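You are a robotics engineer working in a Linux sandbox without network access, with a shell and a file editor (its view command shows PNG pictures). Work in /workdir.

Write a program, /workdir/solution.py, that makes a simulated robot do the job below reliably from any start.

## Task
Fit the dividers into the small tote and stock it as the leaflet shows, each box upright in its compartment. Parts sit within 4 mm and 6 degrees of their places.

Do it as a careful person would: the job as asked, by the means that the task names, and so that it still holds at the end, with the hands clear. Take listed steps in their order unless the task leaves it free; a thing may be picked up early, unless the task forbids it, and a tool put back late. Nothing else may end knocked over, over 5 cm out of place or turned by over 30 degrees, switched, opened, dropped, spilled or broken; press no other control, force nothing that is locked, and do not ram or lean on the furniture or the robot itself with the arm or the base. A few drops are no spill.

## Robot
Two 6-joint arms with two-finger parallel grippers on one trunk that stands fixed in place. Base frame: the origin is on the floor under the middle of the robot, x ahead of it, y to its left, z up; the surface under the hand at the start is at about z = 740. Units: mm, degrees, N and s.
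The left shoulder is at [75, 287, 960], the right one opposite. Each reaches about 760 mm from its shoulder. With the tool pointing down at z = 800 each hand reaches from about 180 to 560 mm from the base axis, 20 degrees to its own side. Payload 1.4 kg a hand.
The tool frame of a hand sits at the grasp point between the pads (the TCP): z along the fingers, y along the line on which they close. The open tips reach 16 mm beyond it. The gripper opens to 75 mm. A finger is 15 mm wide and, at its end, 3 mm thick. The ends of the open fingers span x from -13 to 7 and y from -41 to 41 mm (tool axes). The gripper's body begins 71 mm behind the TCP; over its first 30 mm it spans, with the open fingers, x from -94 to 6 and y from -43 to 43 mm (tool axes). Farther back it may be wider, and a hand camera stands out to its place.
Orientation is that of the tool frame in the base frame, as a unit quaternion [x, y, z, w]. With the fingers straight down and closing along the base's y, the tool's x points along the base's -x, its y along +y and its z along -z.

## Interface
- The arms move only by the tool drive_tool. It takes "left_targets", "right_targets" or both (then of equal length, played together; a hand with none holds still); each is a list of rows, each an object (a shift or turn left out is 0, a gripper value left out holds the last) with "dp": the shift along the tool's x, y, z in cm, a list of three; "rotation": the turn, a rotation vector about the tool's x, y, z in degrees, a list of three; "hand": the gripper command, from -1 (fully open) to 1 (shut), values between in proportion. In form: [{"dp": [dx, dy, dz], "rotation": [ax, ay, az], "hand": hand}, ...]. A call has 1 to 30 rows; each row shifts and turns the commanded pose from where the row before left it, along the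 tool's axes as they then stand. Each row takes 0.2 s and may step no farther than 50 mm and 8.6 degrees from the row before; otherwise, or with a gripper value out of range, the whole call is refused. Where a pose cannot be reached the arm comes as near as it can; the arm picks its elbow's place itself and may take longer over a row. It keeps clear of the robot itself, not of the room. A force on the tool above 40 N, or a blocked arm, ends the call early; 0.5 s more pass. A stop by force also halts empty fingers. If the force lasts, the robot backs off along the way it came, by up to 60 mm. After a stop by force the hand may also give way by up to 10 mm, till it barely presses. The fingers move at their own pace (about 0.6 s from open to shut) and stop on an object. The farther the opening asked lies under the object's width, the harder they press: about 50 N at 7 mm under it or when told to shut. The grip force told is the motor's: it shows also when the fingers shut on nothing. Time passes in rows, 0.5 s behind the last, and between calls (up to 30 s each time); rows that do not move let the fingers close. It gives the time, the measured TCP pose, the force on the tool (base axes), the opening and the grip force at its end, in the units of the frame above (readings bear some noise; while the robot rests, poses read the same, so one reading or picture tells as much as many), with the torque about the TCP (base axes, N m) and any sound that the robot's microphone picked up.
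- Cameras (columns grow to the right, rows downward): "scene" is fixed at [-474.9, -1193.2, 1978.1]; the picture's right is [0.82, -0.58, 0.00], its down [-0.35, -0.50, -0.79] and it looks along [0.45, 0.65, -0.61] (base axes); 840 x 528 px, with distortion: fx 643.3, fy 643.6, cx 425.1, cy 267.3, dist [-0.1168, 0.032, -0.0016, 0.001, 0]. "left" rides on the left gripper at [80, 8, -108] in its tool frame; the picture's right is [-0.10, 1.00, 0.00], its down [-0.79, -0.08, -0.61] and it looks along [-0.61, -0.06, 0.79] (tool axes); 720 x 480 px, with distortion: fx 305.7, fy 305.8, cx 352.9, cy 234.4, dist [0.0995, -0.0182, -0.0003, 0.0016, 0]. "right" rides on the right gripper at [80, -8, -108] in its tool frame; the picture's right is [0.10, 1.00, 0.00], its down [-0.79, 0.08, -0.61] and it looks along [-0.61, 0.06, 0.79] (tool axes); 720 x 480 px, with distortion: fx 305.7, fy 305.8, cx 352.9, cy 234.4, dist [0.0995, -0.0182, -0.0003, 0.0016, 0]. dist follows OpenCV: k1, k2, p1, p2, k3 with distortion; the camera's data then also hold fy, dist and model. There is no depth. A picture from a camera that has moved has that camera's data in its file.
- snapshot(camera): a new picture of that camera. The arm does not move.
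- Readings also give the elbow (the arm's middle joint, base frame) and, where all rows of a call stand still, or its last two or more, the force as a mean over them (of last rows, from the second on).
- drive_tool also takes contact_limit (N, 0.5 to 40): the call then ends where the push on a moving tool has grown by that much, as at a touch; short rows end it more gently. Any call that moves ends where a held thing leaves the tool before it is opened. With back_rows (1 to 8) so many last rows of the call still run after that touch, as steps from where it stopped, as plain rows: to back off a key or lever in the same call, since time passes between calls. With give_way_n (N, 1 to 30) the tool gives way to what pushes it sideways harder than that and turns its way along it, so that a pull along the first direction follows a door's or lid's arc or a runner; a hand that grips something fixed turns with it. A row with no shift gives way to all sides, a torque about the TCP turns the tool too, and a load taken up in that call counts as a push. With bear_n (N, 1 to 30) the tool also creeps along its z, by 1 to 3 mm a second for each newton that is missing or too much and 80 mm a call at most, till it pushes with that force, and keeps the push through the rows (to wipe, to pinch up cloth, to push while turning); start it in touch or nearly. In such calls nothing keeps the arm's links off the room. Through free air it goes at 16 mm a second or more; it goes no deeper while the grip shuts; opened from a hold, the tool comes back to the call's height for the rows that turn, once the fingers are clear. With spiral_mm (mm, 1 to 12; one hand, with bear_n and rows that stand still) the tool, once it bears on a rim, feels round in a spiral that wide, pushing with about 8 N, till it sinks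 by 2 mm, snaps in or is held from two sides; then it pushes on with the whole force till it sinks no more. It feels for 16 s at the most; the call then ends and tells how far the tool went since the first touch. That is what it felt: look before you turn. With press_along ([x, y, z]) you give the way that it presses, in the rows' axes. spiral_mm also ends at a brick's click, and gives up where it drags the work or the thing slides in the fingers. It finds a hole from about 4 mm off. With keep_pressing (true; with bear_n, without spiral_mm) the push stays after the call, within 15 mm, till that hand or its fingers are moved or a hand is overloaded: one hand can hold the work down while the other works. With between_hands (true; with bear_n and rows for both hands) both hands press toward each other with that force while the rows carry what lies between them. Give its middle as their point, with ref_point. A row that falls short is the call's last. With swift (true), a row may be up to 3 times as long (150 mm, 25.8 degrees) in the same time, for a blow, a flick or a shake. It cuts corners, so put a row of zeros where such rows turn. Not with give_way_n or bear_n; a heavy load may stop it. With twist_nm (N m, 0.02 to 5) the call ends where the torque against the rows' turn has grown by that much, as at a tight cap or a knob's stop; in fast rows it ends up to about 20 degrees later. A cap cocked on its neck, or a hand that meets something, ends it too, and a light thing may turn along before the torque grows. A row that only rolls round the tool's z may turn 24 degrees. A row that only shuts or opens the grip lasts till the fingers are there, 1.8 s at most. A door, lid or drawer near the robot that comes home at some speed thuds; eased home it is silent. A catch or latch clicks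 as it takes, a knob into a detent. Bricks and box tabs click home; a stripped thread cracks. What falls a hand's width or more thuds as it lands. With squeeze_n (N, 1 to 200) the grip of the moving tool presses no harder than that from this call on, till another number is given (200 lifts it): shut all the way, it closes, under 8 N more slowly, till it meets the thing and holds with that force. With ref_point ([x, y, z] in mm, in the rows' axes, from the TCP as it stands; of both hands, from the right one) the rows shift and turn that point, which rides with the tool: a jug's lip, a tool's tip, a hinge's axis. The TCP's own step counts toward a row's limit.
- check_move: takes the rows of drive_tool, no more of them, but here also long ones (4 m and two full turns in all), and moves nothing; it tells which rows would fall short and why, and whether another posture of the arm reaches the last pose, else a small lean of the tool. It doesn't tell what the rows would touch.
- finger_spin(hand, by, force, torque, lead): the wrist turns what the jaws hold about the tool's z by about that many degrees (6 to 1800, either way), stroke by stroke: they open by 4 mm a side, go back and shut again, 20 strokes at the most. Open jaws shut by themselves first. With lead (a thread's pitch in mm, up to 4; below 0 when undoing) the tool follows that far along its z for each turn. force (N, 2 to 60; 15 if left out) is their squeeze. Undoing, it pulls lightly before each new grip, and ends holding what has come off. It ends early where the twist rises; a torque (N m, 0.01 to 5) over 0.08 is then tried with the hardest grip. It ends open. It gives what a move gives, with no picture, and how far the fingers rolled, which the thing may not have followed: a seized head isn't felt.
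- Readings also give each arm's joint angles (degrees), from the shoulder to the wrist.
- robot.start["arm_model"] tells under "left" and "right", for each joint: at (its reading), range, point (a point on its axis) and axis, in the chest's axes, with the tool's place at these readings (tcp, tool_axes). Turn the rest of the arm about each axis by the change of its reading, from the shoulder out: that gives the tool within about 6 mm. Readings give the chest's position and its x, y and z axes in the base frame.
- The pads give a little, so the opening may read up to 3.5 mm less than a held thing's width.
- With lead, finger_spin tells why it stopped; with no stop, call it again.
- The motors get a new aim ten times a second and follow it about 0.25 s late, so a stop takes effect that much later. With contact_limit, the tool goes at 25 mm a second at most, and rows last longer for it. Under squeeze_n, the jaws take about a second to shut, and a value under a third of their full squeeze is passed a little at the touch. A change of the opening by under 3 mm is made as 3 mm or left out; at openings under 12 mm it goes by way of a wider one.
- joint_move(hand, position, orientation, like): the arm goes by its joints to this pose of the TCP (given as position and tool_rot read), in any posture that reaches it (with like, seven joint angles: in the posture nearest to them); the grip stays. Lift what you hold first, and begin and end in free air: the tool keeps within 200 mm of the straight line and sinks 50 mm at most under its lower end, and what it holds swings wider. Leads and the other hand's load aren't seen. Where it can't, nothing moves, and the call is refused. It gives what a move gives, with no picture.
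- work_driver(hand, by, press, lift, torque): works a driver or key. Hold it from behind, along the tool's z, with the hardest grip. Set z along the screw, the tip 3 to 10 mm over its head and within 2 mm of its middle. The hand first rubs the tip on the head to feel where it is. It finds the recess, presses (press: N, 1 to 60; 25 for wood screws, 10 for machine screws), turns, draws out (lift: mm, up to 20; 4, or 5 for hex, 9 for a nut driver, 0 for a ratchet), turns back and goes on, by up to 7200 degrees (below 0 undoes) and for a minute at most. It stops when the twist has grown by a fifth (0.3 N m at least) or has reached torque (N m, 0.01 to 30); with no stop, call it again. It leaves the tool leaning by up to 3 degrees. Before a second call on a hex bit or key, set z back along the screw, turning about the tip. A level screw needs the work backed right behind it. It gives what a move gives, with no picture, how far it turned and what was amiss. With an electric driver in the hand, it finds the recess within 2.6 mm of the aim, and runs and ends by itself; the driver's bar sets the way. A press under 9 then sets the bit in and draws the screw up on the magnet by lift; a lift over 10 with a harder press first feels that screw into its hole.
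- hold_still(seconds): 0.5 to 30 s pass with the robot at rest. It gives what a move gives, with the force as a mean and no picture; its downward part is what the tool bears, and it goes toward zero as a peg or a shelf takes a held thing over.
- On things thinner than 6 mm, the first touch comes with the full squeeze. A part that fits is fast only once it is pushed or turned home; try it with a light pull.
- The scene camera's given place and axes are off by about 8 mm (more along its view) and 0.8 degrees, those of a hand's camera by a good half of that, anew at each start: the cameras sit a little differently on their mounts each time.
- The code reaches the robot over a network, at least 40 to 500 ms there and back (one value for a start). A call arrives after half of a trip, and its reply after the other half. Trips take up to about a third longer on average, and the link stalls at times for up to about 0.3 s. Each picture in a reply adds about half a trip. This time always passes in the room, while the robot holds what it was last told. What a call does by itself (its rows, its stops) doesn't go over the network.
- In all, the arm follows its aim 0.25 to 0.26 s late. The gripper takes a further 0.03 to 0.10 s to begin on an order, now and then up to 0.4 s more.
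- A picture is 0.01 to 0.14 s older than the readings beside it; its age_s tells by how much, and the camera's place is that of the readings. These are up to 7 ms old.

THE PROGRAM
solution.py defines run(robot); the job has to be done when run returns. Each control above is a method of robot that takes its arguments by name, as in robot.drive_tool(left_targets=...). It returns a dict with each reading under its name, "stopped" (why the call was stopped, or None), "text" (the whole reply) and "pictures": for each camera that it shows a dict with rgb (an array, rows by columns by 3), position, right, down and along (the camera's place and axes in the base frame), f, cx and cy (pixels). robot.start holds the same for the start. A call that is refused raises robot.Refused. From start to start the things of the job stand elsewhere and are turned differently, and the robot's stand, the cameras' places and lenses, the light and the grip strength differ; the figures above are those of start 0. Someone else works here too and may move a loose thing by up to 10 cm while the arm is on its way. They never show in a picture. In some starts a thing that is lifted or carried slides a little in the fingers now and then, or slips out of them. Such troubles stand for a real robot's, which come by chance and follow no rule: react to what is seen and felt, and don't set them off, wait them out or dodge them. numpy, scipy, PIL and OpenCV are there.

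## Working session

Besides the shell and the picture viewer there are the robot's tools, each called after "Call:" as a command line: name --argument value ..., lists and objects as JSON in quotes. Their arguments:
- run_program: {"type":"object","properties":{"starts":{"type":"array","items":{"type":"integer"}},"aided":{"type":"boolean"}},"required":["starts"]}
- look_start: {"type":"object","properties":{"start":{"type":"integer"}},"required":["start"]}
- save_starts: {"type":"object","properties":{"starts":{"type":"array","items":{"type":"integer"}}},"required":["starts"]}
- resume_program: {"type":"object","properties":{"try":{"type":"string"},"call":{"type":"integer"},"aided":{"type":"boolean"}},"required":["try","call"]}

Start 0 reads:
time: 0.0
left_position: [253.0, 106.9, 1018.0]
left_tool_rot: [0.002, 1.0, 0.002, 0.004]
left_contact_force: [0.5, -0.2, 0.6]
left_torque: [-0.03, 0.0, 0.05]
left_opening: 75.0
left_finger_force: 0.1
left_joint angles: [39.5, 7.7, 0.0, 87.6, 84.4, 90.5, 39.2]
left_elbow: [103.1, 264.8, 1222.0]
right_position: [314.5, -113.8, 972.8]
right_tool_rot: [-0.003, 1.0, -0.002, 0.004]
right_contact_force: [0.1, -0.4, -0.7]
right_torque: [0.03, -0.03, 0.01]
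right_opening: 75.0
right_finger_force: 0.1
right_joint angles: [32.1, 17.3, 0.0, 86.2, 76.3, 90.3, 31.9]
right_elbow: [142.9, -248.1, 1211.9]
chest position: [-0.1, 0.0, 960.0]
chest axes: [[1.0, 0.0, 0.0], [0.0, 1.0, 0.0], [0.0, 0.0, 1.0]]
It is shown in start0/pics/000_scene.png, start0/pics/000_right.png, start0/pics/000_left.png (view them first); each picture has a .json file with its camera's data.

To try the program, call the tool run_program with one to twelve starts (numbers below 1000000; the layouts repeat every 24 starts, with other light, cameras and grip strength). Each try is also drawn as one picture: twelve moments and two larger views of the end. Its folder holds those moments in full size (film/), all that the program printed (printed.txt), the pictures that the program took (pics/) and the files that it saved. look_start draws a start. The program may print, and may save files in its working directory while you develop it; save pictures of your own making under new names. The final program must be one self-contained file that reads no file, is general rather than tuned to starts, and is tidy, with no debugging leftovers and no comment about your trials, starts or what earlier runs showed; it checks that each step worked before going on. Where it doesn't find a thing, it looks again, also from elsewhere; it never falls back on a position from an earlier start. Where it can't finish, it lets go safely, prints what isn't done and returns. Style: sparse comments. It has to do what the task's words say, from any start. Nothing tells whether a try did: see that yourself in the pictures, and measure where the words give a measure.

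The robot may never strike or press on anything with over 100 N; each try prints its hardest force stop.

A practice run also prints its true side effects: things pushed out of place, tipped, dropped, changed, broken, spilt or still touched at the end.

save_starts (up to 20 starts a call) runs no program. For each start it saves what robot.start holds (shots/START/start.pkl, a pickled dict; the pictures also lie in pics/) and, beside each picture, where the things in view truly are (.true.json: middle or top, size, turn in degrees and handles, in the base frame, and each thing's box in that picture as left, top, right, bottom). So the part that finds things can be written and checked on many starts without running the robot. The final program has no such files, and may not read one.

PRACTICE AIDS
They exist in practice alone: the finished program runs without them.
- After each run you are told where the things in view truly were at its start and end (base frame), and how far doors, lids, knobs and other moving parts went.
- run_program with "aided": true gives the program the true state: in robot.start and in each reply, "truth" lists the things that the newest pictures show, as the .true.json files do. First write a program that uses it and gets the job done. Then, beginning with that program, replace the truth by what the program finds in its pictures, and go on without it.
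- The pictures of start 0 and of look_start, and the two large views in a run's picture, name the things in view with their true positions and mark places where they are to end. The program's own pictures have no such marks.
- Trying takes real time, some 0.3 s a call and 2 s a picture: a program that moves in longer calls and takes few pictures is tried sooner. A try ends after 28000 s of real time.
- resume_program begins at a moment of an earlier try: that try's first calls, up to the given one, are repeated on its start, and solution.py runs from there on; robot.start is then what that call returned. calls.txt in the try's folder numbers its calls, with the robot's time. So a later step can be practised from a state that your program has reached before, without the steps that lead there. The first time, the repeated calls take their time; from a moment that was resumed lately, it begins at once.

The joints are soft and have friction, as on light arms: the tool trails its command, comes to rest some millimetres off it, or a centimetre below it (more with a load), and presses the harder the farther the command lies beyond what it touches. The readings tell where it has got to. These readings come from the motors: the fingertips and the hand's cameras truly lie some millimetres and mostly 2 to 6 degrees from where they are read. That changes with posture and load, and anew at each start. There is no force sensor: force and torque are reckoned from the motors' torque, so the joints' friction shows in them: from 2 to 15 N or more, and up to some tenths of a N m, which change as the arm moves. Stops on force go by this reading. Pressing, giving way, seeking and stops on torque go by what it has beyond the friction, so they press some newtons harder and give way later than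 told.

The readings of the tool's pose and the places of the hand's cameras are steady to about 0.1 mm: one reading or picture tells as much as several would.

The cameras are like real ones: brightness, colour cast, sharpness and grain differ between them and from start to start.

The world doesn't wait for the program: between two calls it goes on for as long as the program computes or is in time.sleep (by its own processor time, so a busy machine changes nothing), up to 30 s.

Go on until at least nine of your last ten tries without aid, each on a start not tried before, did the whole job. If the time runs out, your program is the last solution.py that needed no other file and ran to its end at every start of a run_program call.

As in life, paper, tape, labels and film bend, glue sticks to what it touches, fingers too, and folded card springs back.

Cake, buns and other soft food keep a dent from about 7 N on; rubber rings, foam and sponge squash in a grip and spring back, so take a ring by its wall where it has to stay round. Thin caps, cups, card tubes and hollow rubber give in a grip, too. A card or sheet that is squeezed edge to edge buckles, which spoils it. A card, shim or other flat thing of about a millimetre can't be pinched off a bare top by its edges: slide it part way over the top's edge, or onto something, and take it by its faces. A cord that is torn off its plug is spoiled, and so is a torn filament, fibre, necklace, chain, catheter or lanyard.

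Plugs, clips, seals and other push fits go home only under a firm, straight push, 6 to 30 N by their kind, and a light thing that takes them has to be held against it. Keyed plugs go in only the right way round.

```bash
cd /workdir; ls -laR . | head -50; cat start0/pics/*.json; nproc; free -g; python3 --version
```

```text
.:
total 16
drwxr-xr-x  4 agent agent 4096 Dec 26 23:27 .
drwxr-xr-x 22 root  root  4096 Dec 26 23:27 ..
drwxr-xr-x  2 agent agent 4096 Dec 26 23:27 pics
drwxr-xr-x  3 agent agent 4096 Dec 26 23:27 start0

./pics:
total 8
drwxr-xr-x 2 agent agent 4096 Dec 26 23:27 .
drwxr-xr-x 4 agent agent 4096 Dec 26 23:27 ..

./start0:
total 12
drwxr-xr-x 3 agent agent 4096 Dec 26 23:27 .
drwxr-xr-x 4 agent agent 4096 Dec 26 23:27 ..
drwxr-xr-x 2 agent agent 4096 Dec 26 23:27 pics

./start0/pics:
total 1464
drwxr-xr-x 2 agent agent   4096 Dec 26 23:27 .
drwxr-xr-x 3 agent agent   4096 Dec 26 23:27 ..
-rw-r--r-- 1 agent agent    275 Jan  1  1970 000_left.json
-rw-r--r-- 1 agent agent 407276 Jan  1  1970 000_left.png
-rw-r--r-- 1 agent agent    275 Jan  1  1970 000_right.json
-rw-r--r-- 1 agent agent 467025 Jan  1  1970 000_right.png
-rw-r--r-- 1 agent agent    274 Jan  1  1970 000_scene.json
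-rw-r--r-- 1 agent agent 595636 Jan  1  1970 000_scene.png
{"position": [172.4, 113.9, 1125.6], "right": [0.1015, 0.9948, 0.0042], "down": [0.7812, -0.0824, 0.6189], "along": [0.616, -0.0596, -0.7854], "f": 305.7, "cx": 352.9, "cy": 234.4, "fy": 305.8, "dist": [0.0995, -0.0182, -0.0003, 0.0016, 0], "model": "radial", "age_s": 0.028}{"position": [234.0, -121.8, 1079.4], "right": [-0.1022, 0.9947, -0.0039], "down": [0.7824, 0.0828, 0.6171], "along": [0.6142, 0.06, -0.7869], "f": 305.7, "cx": 352.9, "cy": 234.4, "fy": 305.8, "dist": [0.0995, -0.0182, -0.0003, 0.0016, 0], "model": "radial", "age_s": 0.049}{"position": [-474.9, -1193.2, 1978.1], "right": [0.8176, -0.5758, 0.0], "down": [-0.3531, -0.5013, -0.79], "along": [0.4549, 0.6458, -0.6132], "f": 643.3, "cx": 425.1, "cy": 267.3, "fy": 643.6, "dist": [-0.1168, 0.032, -0.0016, 0.001, 0], "model": "radial", "age_s": 0.123}2
               total        used        free      shared  buff/cache   available
Mem:               3           0           3           0           0           3
Swap:              0           0           0
Python 3.13.15
```

View /workdir/start0/pics/000_scene.png

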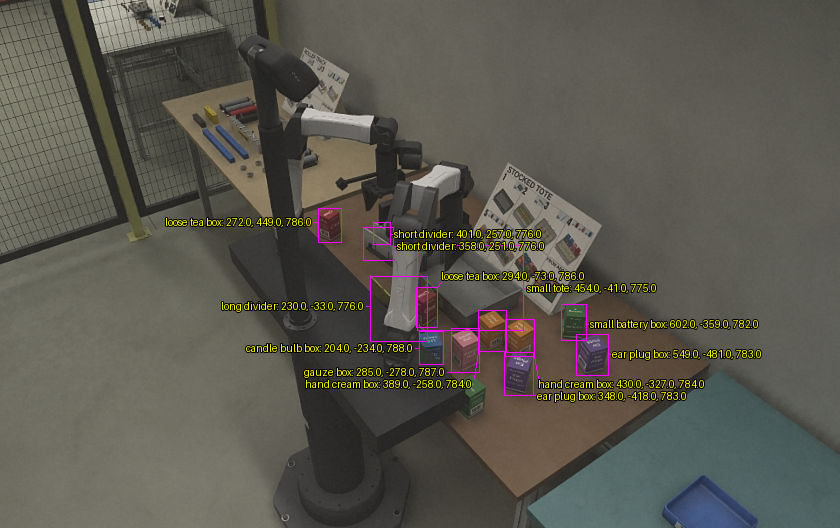

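View /workdir/start0/pics/000_right.png

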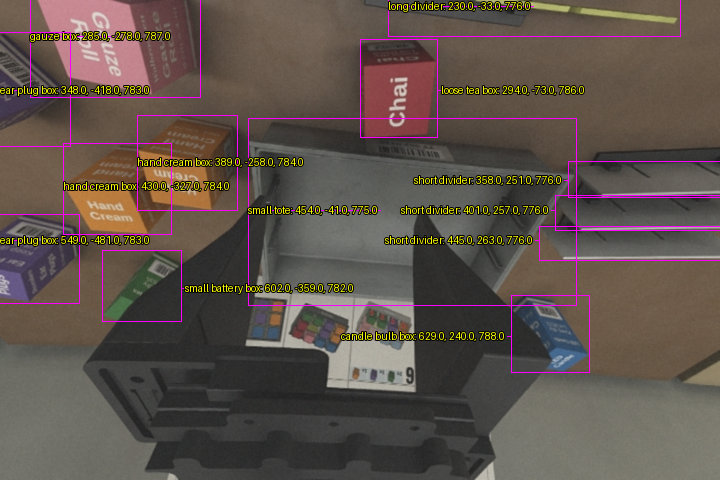

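View /workdir/start0/pics/000_left.png

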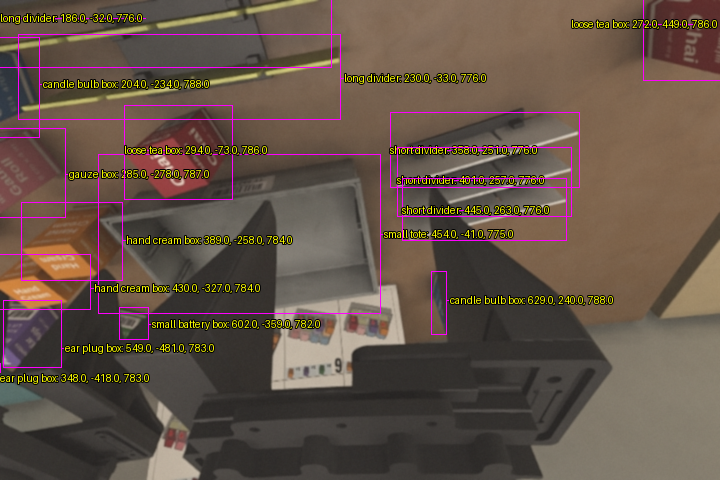

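Call:
save_starts --starts '[0,1,2,3,4,5,6,7,8,9,10,11]'

```text
shots/0: start.pkl, pics/000_scene.true.json, pics/000_right.true.json, pics/000_left.true.json
shots/1: start.pkl, pics/000_scene.true.json, pics/000_right.true.json, pics/000_left.true.json
shots/2: start.pkl, pics/000_scene.true.json, pics/000_right.true.json, pics/000_left.true.json
shots/3: start.pkl, pics/000_scene.true.json, pics/000_right.true.json, pics/000_left.true.json
shots/4: start.pkl, pics/000_scene.true.json, pics/000_right.true.json, pics/000_left.true.json
shots/5: start.pkl, pics/000_scene.true.json, pics/000_right.true.json, pics/000_left.true.json
shots/6: start.pkl, pics/000_scene.true.json, pics/000_right.true.json, pics/000_left.true.json
shots/7: start.pkl, pics/000_scene.true.json, pics/000_right.true.json, pics/000_left.true.json
shots/8: start.pkl, pics/000_scene.true.json, pics/000_right.true.json, pics/000_left.true.json
shots/9: start.pkl, pics/000_scene.true.json, pics/000_right.true.json, pics/000_left.true.json
shots/10: start.pkl, pics/000_scene.true.json, pics/000_right.true.json, pics/000_left.true.json
shots/11: start.pkl, pics/000_scene.true.json, pics/000_right.true.json, pics/000_left.true.json
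```

Call:
look_start --start 1

```text
time: 0.0
left_position: [306.2, 132.1, 971.9]
left_tool_rot: [0.002, 1.0, -0.003, 0.002]
left_contact_force: [0.0, 0.3, 0.6]
left_torque: [-0.02, 0.01, 0.03]
left_opening: 75.1
left_finger_force: 0.1
left_joint angles: [30.0, 13.5, 0.0, 91.3, 74.8, 89.7, 29.7]
left_elbow: [131.1, 258.9, 1217.0]
right_position: [256.1, -471.4, 993.6]
right_tool_rot: [0.002, 1.0, -0.005, -0.001]
right_contact_force: [-0.3, 0.8, 0.0]
right_torque: [-0.02, -0.01, 0.01]
right_opening: 75.1
right_finger_force: 0.1
right_joint angles: [-35.3, 4.8, 0.0, 96.5, 78.5, 90.5, -35.0]
right_elbow: [95.1, -323.9, 1222.9]
chest position: [-0.2, 0.0, 960.0]
chest axes: [[1.0, 0.0004, 0.0], [-0.0004, 1.0, 0.0], [0.0, 0.0, 1.0]]
pictures: runs/002_start1/pics/000_scene.png, runs/002_start1/pics/000_right.png, runs/002_start1/pics/000_left.png
```

Call:
save_starts --starts '[12,13,14,15,16,17,18,19,20,21,22,23]'

```text
shots/12: start.pkl, pics/000_scene.true.json, pics/000_right.true.json, pics/000_left.true.json
shots/13: start.pkl, pics/000_scene.true.json, pics/000_right.true.json, pics/000_left.true.json
shots/14: start.pkl, pics/000_scene.true.json, pics/000_right.true.json, pics/000_left.true.json
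shots/15: start.pkl, pics/000_scene.true.json, pics/000_right.true.json, pics/000_left.true.json
shots/16: start.pkl, pics/000_scene.true.json, pics/000_right.true.json, pics/000_left.true.json
shots/17: start.pkl, pics/000_scene.true.json, pics/000_right.true.json, pics/000_left.true.json
shots/18: start.pkl, pics/000_scene.true.json, pics/000_right.true.json, pics/000_left.true.json
shots/19: start.pkl, pics/000_scene.true.json, pics/000_right.true.json, pics/000_left.true.json
shots/20: start.pkl, pics/000_scene.true.json, pics/000_right.true.json, pics/000_left.true.json
shots/21: start.pkl, pics/000_scene.true.json, pics/000_right.true.json, pics/000_left.true.json
shots/22: start.pkl, pics/000_scene.true.json, pics/000_right.true.json, pics/000_left.true.json
shots/23: start.pkl, pics/000_scene.true.json, pics/000_right.true.json, pics/000_left.true.json
```

```bash
cd /workdir; ls -R shots/0 runs; cat shots/0/pics/000_scene.true.json; echo; cat shots/0/pics/000_right.true.json; python3 -c "
import pickle
d=pickle.load(open('shots/0/start.pkl','rb'))
for k,v in d.items():
    if k=='pictures':
        for c,p in v.items(): print(c,{kk:(vv if kk!='rgb' else vv.shape) for kk,vv in p.items()})
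    else: print(k,repr(v))
"
```

```text
runs:
002_start1

runs/002_start1:
pics

runs/002_start1/pics:
000_left.json
000_left.png
000_right.json
000_right.png
000_scene.json
000_scene.png

shots/0:
pics
start.pkl

shots/0/pics:
000_left.json
000_left.png
000_left.true.json
000_right.json
000_right.png
000_right.true.json
000_scene.json
000_scene.png
000_scene.true.json
{"time_s": 0.0, "things": [{"name": "small tote", "centre": [454.0, -41.0, 775.0], "size": [310.0, 210.0, 70.0], "yaw": 90.0, "tilt": 0, "foot_top_z": [740.0, 810.0], "box": [417, 245, 523, 330]}, {"name": "long divider", "centre": [186.0, -32.0, 776.0], "size": [292.0, 3.0, 60.0], "yaw": -91.0, "tilt": 0, "foot_top_z": [746.0, 806.0]}, {"name": "long divider", "centre": [230.0, -33.0, 776.0], "size": [292.0, 3.0, 60.0], "yaw": -91.0, "tilt": 0, "foot_top_z": [746.0, 806.0], "box": [370, 276, 427, 341]}, {"name": "short divider", "centre": [358.0, 251.0, 776.0], "size": [192.0, 3.0, 60.0], "yaw": -82.0, "tilt": 0, "foot_top_z": [746.0, 806.0], "box": [363, 227, 393, 260]}, {"name": "short divider", "centre": [401.0, 257.0, 776.0], "size": [192.0, 3.0, 60.0], "yaw": -82.0, "tilt": 0, "foot_top_z": [746.0, 806.0], "box": [373, 222, 390, 244]}, {"name": "short divider", "centre": [445.0, 263.0, 776.0], "size": [192.0, 3.0, 60.0], "yaw": -82.0, "tilt": 0, "foot_top_z": [746.0, 806.0]}, {"name": "candle bulb box", "centre": [204.0, -234.0, 788.0], "size": [52.0, 52.0, 96.0], "yaw": 155.0, "tilt": 0, "foot_top_z": [740.0, 836.0], "box": [419, 331, 443, 364]}, {"name": "candle bulb box", "centre": [629.0, 240.0, 788.0], "size": [52.0, 52.0, 96.0], "yaw": 171.0, "tilt": 0, "foot_top_z": [740.0, 836.0]}, {"name": "gauze box", "centre": [285.0, -278.0, 787.0], "size": [52.0, 52.0, 94.0], "yaw": -3.0, "tilt": 0, "foot_top_z":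 [740.0, 834.0], "box": [451, 328, 479, 372]}, {"name": "loose tea box", "centre": [294.0, -73.0, 786.0], "size": [52.0, 52.0, 92.0], "yaw": -171.0, "tilt": 0, "foot_top_z": [740.0, 832.0], "box": [416, 287, 437, 327]}, {"name": "hand cream box", "centre": [430.0, -327.0, 784.0], "size": [52.0, 52.0, 88.0], "yaw": 92.0, "tilt": 0, "foot_top_z": [740.0, 828.0], "box": [505, 319, 534, 356]}, {"name": "ear plug box", "centre": [549.0, -481.0, 783.0], "size": [52.0, 52.0, 86.0], "yaw": 164.0, "tilt": 0, "foot_top_z": [740.0, 826.0], "box": [576, 334, 608, 375]}, {"name": "loose tea box", "centre": [272.0, 449.0, 786.0], "size": [52.0, 52.0, 92.0], "yaw": -160.0, "tilt": 0, "foot_top_z": [740.0, 832.0], "box": [318, 208, 341, 242]}, {"name": "hand cream box", "centre": [389.0, -258.0, 784.0], "size": [52.0, 52.0, 88.0], "yaw": -94.0, "tilt": 0, "foot_top_z": [740.0, 828.0], "box": [478, 310, 506, 351]}, {"name": "ear plug box", "centre": [348.0, -418.0, 783.0], "size": [52.0, 52.0, 86.0], "yaw": 125.0, "tilt": 0, "foot_top_z": [740.0, 826.0], "box": [504, 352, 533, 395]}, {"name": "small battery box", "centre": [602.0, -359.0, 782.0], "size": [52.0, 52.0, 84.0], "yaw": -41.0, "tilt": 0, "foot_top_z": [740.0, 824.0], "box": [561, 304, 586, 340]}]}
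{"time_s": 0.0, "things": [{"name": "small tote", "centre": [454.0, -41.0, 775.0], "size": [310.0, 210.0, 70.0], "yaw": 90.0, "tilt": 0, "foot_top_z": [740.0, 810.0], "box": [248, 118, 576, 305]}, {"name": "long divider", "centre": [186.0, -32.0, 776.0], "size": [292.0, 3.0, 60.0], "yaw": -91.0, "tilt": 0, "foot_top_z": [746.0, 806.0]}, {"name": "long divider", "centre": [230.0, -33.0, 776.0], "size": [292.0, 3.0, 60.0], "yaw": -91.0, "tilt": 0, "foot_top_z": [746.0, 806.0], "box": [388, -26, 680, 36]}, {"name": "short divider", "centre": [358.0, 251.0, 776.0], "size": [192.0, 3.0, 60.0], "yaw": -82.0, "tilt": 0, "foot_top_z": [746.0, 806.0], "box": [568, 161, 740, 197]}, {"name": "short divider", "centre": [401.0, 257.0, 776.0], "size": [192.0, 3.0, 60.0], "yaw": -82.0, "tilt": 0, "foot_top_z": [746.0, 806.0], "box": [555, 195, 740, 230]}, {"name": "short divider", "centre": [445.0, 263.0, 776.0], "size": [192.0, 3.0, 60.0], "yaw": -82.0, "tilt": 0, "foot_top_z": [746.0, 806.0], "box": [539, 226, 740, 260]}, {"name": "candle bulb box", "centre": [204.0, -234.0, 788.0], "size": [52.0, 52.0, 96.0], "yaw": 155.0, "tilt": 0, "foot_top_z": [740.0, 836.0]}, {"name": "candle bulb box", "centre": [629.0, 240.0, 788.0], "size": [52.0, 52.0, 96.0], "yaw": 171.0, "tilt": 0, "foot_top_z": [740.0, 836.0], "box": [511, 295, 589, 372]}, {"name": "gauze box", "centre": [285.0, -278.0, 787.0], "size": [52.0, 52.0, 94.0], "yaw": -3.0, "tilt": 0, "foot_top_z": [740.0, 834.0], "box": [30, -25, 200, 97]}, {"name": "loose tea box", "centre": [294.0, -73.0, 786.0], "size": [52.0, 52.0, 92.0], "yaw": -171.0, "tilt": 0, "foot_top_z": [740.0, 832.0], "box": [360, 39, 437, 137]}, {"name": "hand cream box", "centre": [430.0, -327.0, 784.0], "size": [52.0, 52.0, 88.0], "yaw": 92.0, "tilt": 0, "foot_top_z":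 [740.0, 828.0], "box": [63, 143, 171, 234]}, {"name": "ear plug box", "centre": [549.0, -481.0, 783.0], "size": [52.0, 52.0, 86.0], "yaw": 164.0, "tilt": 0, "foot_top_z": [740.0, 826.0], "box": [-30, 214, 79, 303]}, {"name": "loose tea box", "centre": [272.0, 449.0, 786.0], "size": [52.0, 52.0, 92.0], "yaw": -160.0, "tilt": 0, "foot_top_z": [740.0, 832.0]}, {"name": "hand cream box", "centre": [389.0, -258.0, 784.0], "size": [52.0, 52.0, 88.0], "yaw": -94.0, "tilt": 0, "foot_top_z": [740.0, 828.0], "box": [137, 115, 237, 210]}, {"name": "ear plug box", "centre": [348.0, -418.0, 783.0], "size": [52.0, 52.0, 86.0], "yaw": 125.0, "tilt": 0, "foot_top_z": [740.0, 826.0], "box": [-35, 32, 70, 146]}, {"name": "small battery box", "centre": [602.0, -359.0, 782.0], "size": [52.0, 52.0, 84.0], "yaw": -41.0, "tilt": 0, "foot_top_z": [740.0, 824.0], "box": [102, 250, 181, 321]}]}stopped None
text 'time: 0.0\nleft_position: [253.0, 106.9, 1018.0]\nleft_tool_rot: [0.002, 1.0, 0.002, 0.004]\nleft_contact_force: [0.5, -0.2, 0.6]\nleft_torque: [-0.03, 0.0, 0.05]\nleft_opening: 75.0\nleft_finger_force: 0.1\nleft_joint angles: [39.5, 7.7, 0.0, 87.6, 84.4, 90.5, 39.2]\nleft_elbow: [103.1, 264.8, 1222.0]\nright_position: [314.5, -113.8, 972.8]\nright_tool_rot: [-0.003, 1.0, -0.002, 0.004]\nright_contact_force: [0.1, -0.4, -0.7]\nright_torque: [0.03, -0.03, 0.01]\nright_opening: 75.0\nright_finger_force: 0.1\nright_joint angles: [32.1, 17.3, 0.0, 86.2, 76.3, 90.3, 31.9]\nright_elbow: [142.9, -248.1, 1211.9]\nchest position: [-0.1, 0.0, 960.0]\nchest axes: [[1.0, 0.0, 0.0], [0.0, 1.0, 0.0], [0.0, 0.0, 1.0]]'
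time 0.0
left_position [253.0, 106.9, 1018.0]
left_tool_rot [0.002, 1.0, 0.002, 0.004]
left_contact_force [0.5, -0.2, 0.6]
left_torque [-0.03, 0.0, 0.05]
left_opening 75.0
left_finger_force 0.1
left_joint angles [39.5, 7.7, 0.0, 87.6, 84.4, 90.5, 39.2]
left_elbow [103.1, 264.8, 1222.0]
right_position [314.5, -113.8, 972.8]
right_tool_rot [-0.003, 1.0, -0.002, 0.004]
right_contact_force [0.1, -0.4, -0.7]
right_torque [0.03, -0.03, 0.01]
right_opening 75.0
right_finger_force 0.1
right_joint angles [32.1, 17.3, 0.0, 86.2, 76.3, 90.3, 31.9]
right_elbow [142.9, -248.1, 1211.9]
chest position [-0.1, 0.0, 960.0]
chest axes [[1.0, 0.0, 0.0], [0.0, 1.0, 0.0], [0.0, 0.0, 1.0]]
scene {'position': array([ -474.9, -1193.2,  1978.1]), 'right': array([ 0.8176, -0.5758,  0.    ]), 'down': array([-0.3531, -0.5013, -0.79  ]), 'along': array([ 0.4549,  0.6458, -0.6132]), 'f': 643.3, 'cx': 425.1, 'cy': 267.3, 'fy': 643.6, 'dist': array([-0.1168,  0.032 , -0.0016,  0.001 ,  0.    ]), 'model': 'radial', 'age_s': 0.123, 'rgb': (528, 840, 3)}
right {'position': array([ 234. , -121.8, 1079.4]), 'right': array([-0.1022,  0.9947, -0.0039]), 'down': array([0.7824, 0.0828, 0.6171]), 'along': array([ 0.6142,  0.06  , -0.7869]), 'f': 305.7, 'cx': 352.9, 'cy': 234.4, 'fy': 305.8, 'dist': array([ 0.0995, -0.0182, -0.0003,  0.0016,  0.    ]), 'model': 'radial', 'age_s': 0.049, 'rgb': (480, 720, 3)}
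left {'position': array([ 172.4,  113.9, 1125.6]), 'right': array([0.1015, 0.9948, 0.0042]), 'down': array([ 0.7812, -0.0824,  0.6189]), 'along': array([ 0.616 , -0.0596, -0.7854]), 'f': 305.7, 'cx': 352.9, 'cy': 234.4, 'fy': 305.8, 'dist': array([ 0.0995, -0.0182, -0.0003,  0.0016,  0.    ]), 'model': 'radial', 'age_s': 0.028, 'rgb': (480, 720, 3)}
arm_model {'left': {'at': [39.47, 7.68, 0.0, 87.63, 84.41, 90.52, 39.24], 'range': [[-148.0, 173.0], [-88.0, 118.0], [0.0, 0.0], [2.0, 175.0], [-88.0, 88.0], [2.0, 178.0], [-118.0, 118.0]], 'point': [[60.0, 300.0, -40.9], [75.4, 287.3, 0.0], [75.4, 287.3, 0.0], [102.7, 264.8, 261.6], [295.2, 106.2, 298.7], [326.0, 80.9, 224.9], [295.9, 106.2, 189.4]], 'axis': [[0.0, 0.0, -1.0], [0.6357, 0.7719, 0.0], [0.0, 0.0, 0.0], [0.6357, 0.7719, 0.0], [0.6357, 0.7719, 0.0], [0.7719, -0.6357, 0.005], [-0.0096, -0.0038, 0.9999]], 'slides': [False, False, False, False, False, False, False], 'tcp': [253.1, 106.8, 58.0], 'tool_axes': [[-0.9999, 0.0041, -0.0096], [0.0041, 1.0, 0.0038], [0.0096, 0.0038, -0.9999]]}, 'right': {'at': [32.15, 17.27, 0.0, 86.18, 76.28, 90.35, 31.86], 'range': [[-148.0, 173.0], [-88.0, 118.0], [0.0, 0.0], [2.0, 175.0], [-88.0, 88.0], [2.0, 178.0], [-118.0, 118.0]], 'point': [[60.0, -300.0, -40.9], [76.9, -289.3, 0.0], [76.9, -289.3, 0.0], [143.3, -247.6, 252.1], [356.9, -113.4, 253.5], [390.6, -92.2, 179.7], [357.4, -113.3, 144.2]], 'axis': [[0.0, 0.0, 1.0], [-0.5321, 0.8467, 0.0], [0.0, 0.0, 0.0], [-0.5321, 0.8467, 0.0], [-0.5321, 0.8467, 0.0], [-0.8467, -0.5321, -0.0048], [0.0073, -0.0026, -1.0]], 'slides': [False, False, False, False, False, False, False], 'tcp': [314.4, -113.9, 12.9], 'tool_axes': [[-1.0, -0.0049, -0.0073], [-0.0049, 1.0, -0.0027], [0.0073, -0.0026, -1.0]]}}
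```

View /workdir/runs/002_start1/pics/000_scene.png

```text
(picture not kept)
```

```bash
cd /workdir; mkdir -p tmp; cat > tmp/mont.py <<'E'
import pickle,numpy as np,cv2
for g in range(4):
    ims=[]
    for s in range(g*6,g*6+6):
        d=pickle.load(open(f'shots/{s}/start.pkl','rb'))
        im=d['pictures']['scene']['rgb'].copy()
        print(s,im.shape,d['pictures']['scene']['position'],d['pictures']['scene']['f'],d['pictures']['right']['f'],d['pictures']['right']['rgb'].shape,d['left_position'],d['right_position'])
        im=cv2.resize(im,(840,528))
        cv2.putText(im,str(s),(10,30),0,1,(255,255,0),2)
        ims.append(im)
    m=np.vstack([np.hstack(ims[i:i+2]) for i in (0,2,4)])
    cv2.imwrite(f'tmp/m{g}.png',m[:,:,::-1])
E
python3 tmp/mont.py
```

```text
0 (528, 840, 3) [ -474.9 -1193.2  1978.1] 643.3 305.7 (480, 720, 3) [253.0, 106.9, 1018.0] [314.5, -113.8, 972.8]
1 (528, 840, 3) [3.4300e+01 1.9000e+00 2.2467e+03] 643.3 305.7 (480, 720, 3) [306.2, 132.1, 971.9] [256.1, -471.4, 993.6]
2 (528, 840, 3) [ 190.2  257.2 1882. ] 410.7 305.7 (480, 720, 3) [325.9, 223.1, 972.2] [283.2, -428.5, 969.4]
3 (528, 840, 3) [ -147.6 -1119.6  2264.9] 643.3 305.7 (480, 720, 3) [271.1, 38.7, 998.2] [283.5, -272.8, 971.5]
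4 (528, 840, 3) [  93.5   47.1 1831.8] 599.3 305.7 (480, 720, 3) [301.3, 146.9, 972.0] [262.4, -462.7, 970.1]
5 (528, 840, 3) [  44.8   69.2 2230.6] 608.8 305.7 (480, 720, 3) [306.2, 133.9, 973.0] [249.3, -479.1, 973.4]
6 (528, 840, 3) [ 151.5  122.8 1791.8] 400.2 305.7 (480, 720, 3) [273.3, 10.7, 972.6] [332.2, -303.5, 971.6]
7 (528, 840, 3) [ -17.4  118.3 2206.2] 616.7 305.7 (480, 720, 3) [315.1, 351.7, 969.8] [313.1, -387.2, 971.2]
8 (528, 840, 3) [-476.9 1616.1 2039.9] 643.3 305.7 (480, 720, 3) [309.6, 126.9, 971.5] [246.9, -481.0, 972.4]
9 (528, 840, 3) [ 194.3 -385.3 1903.2] 510.1 305.7 (480, 720, 3) [271.8, 36.7, 971.9] [292.1, -298.7, 1031.5]
10 (528, 840, 3) [ 126.6   73.  1864. ] 513.9 305.7 (480, 720, 3) [282.2, 431.9, 968.5] [289.3, -165.9, 998.4]
11 (528, 840, 3) [ 184.6   75.9 1851.5] 580.9 305.7 (480, 720, 3) [271.5, 40.3, 972.3] [212.3, -514.3, 1028.1]
12 (528, 840, 3) [  109.4 -1069.5  1085.2] 643.3 305.7 (480, 720, 3) [270.8, 20.0, 994.5] [324.4, -400.7, 971.4]
13 (528, 840, 3) [ 262.9  -54.3 1878.5] 635.1 305.7 (480, 720, 3) [267.6, 50.9, 972.3] [231.5, -494.3, 970.7]
14 (528, 840, 3) [  72.  -448.8 2211.2] 643.3 305.7 (480, 720, 3) [273.3, 20.2, 972.8] [270.7, -286.1, 970.5]
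15 (528, 840, 3) [ 113.7  135.3 1841.9] 470.1 305.7 (480, 720, 3) [270.0, 47.2, 972.1] [217.7, -508.9, 970.2]
16 (528, 840, 3) [  -5.4   32.6 1851.7] 642.1 305.7 (480, 720, 3) [269.6, 455.9, 970.7] [256.5, -469.5, 969.7]
17 (528, 840, 3) [ 164.1  244.9 1870.7] 435.2 305.7 (480, 720, 3) [299.3, 145.2, 972.6] [340.8, -196.4, 972.4]
18 (528, 840, 3) [ 137.1   -4.  1912.5] 619.2 305.7 (480, 720, 3) [284.9, 429.5, 968.7] [238.1, -492.1, 970.7]
19 (528, 840, 3) [ 228.1 -120.3 1896.8] 463.3 305.7 (480, 720, 3) [286.4, 425.3, 969.8] [321.1, -227.0, 1012.2]
20 (528, 840, 3) [ 173.   -65.5 1890.4] 527.5 305.7 (480, 720, 3) [305.4, 134.7, 1000.3] [268.0, -450.7, 968.1]
21 (528, 840, 3) [  35.7 -287.5 2138.3] 606.0 305.7 (480, 720, 3) [284.2, 429.6, 968.2] [285.2, -171.9, 1008.0]
22 (528, 840, 3) [ 110.3   -9.8 1936.8] 587.5 305.7 (480, 720, 3) [316.0, 103.4, 972.3] [244.3, -483.2, 969.2]
23 (528, 840, 3) [ -31.1  324.8 2217.3] 556.3 305.7 (480, 720, 3) [301.4, 141.5, 972.5] [306.0, -301.5, 972.0]
```

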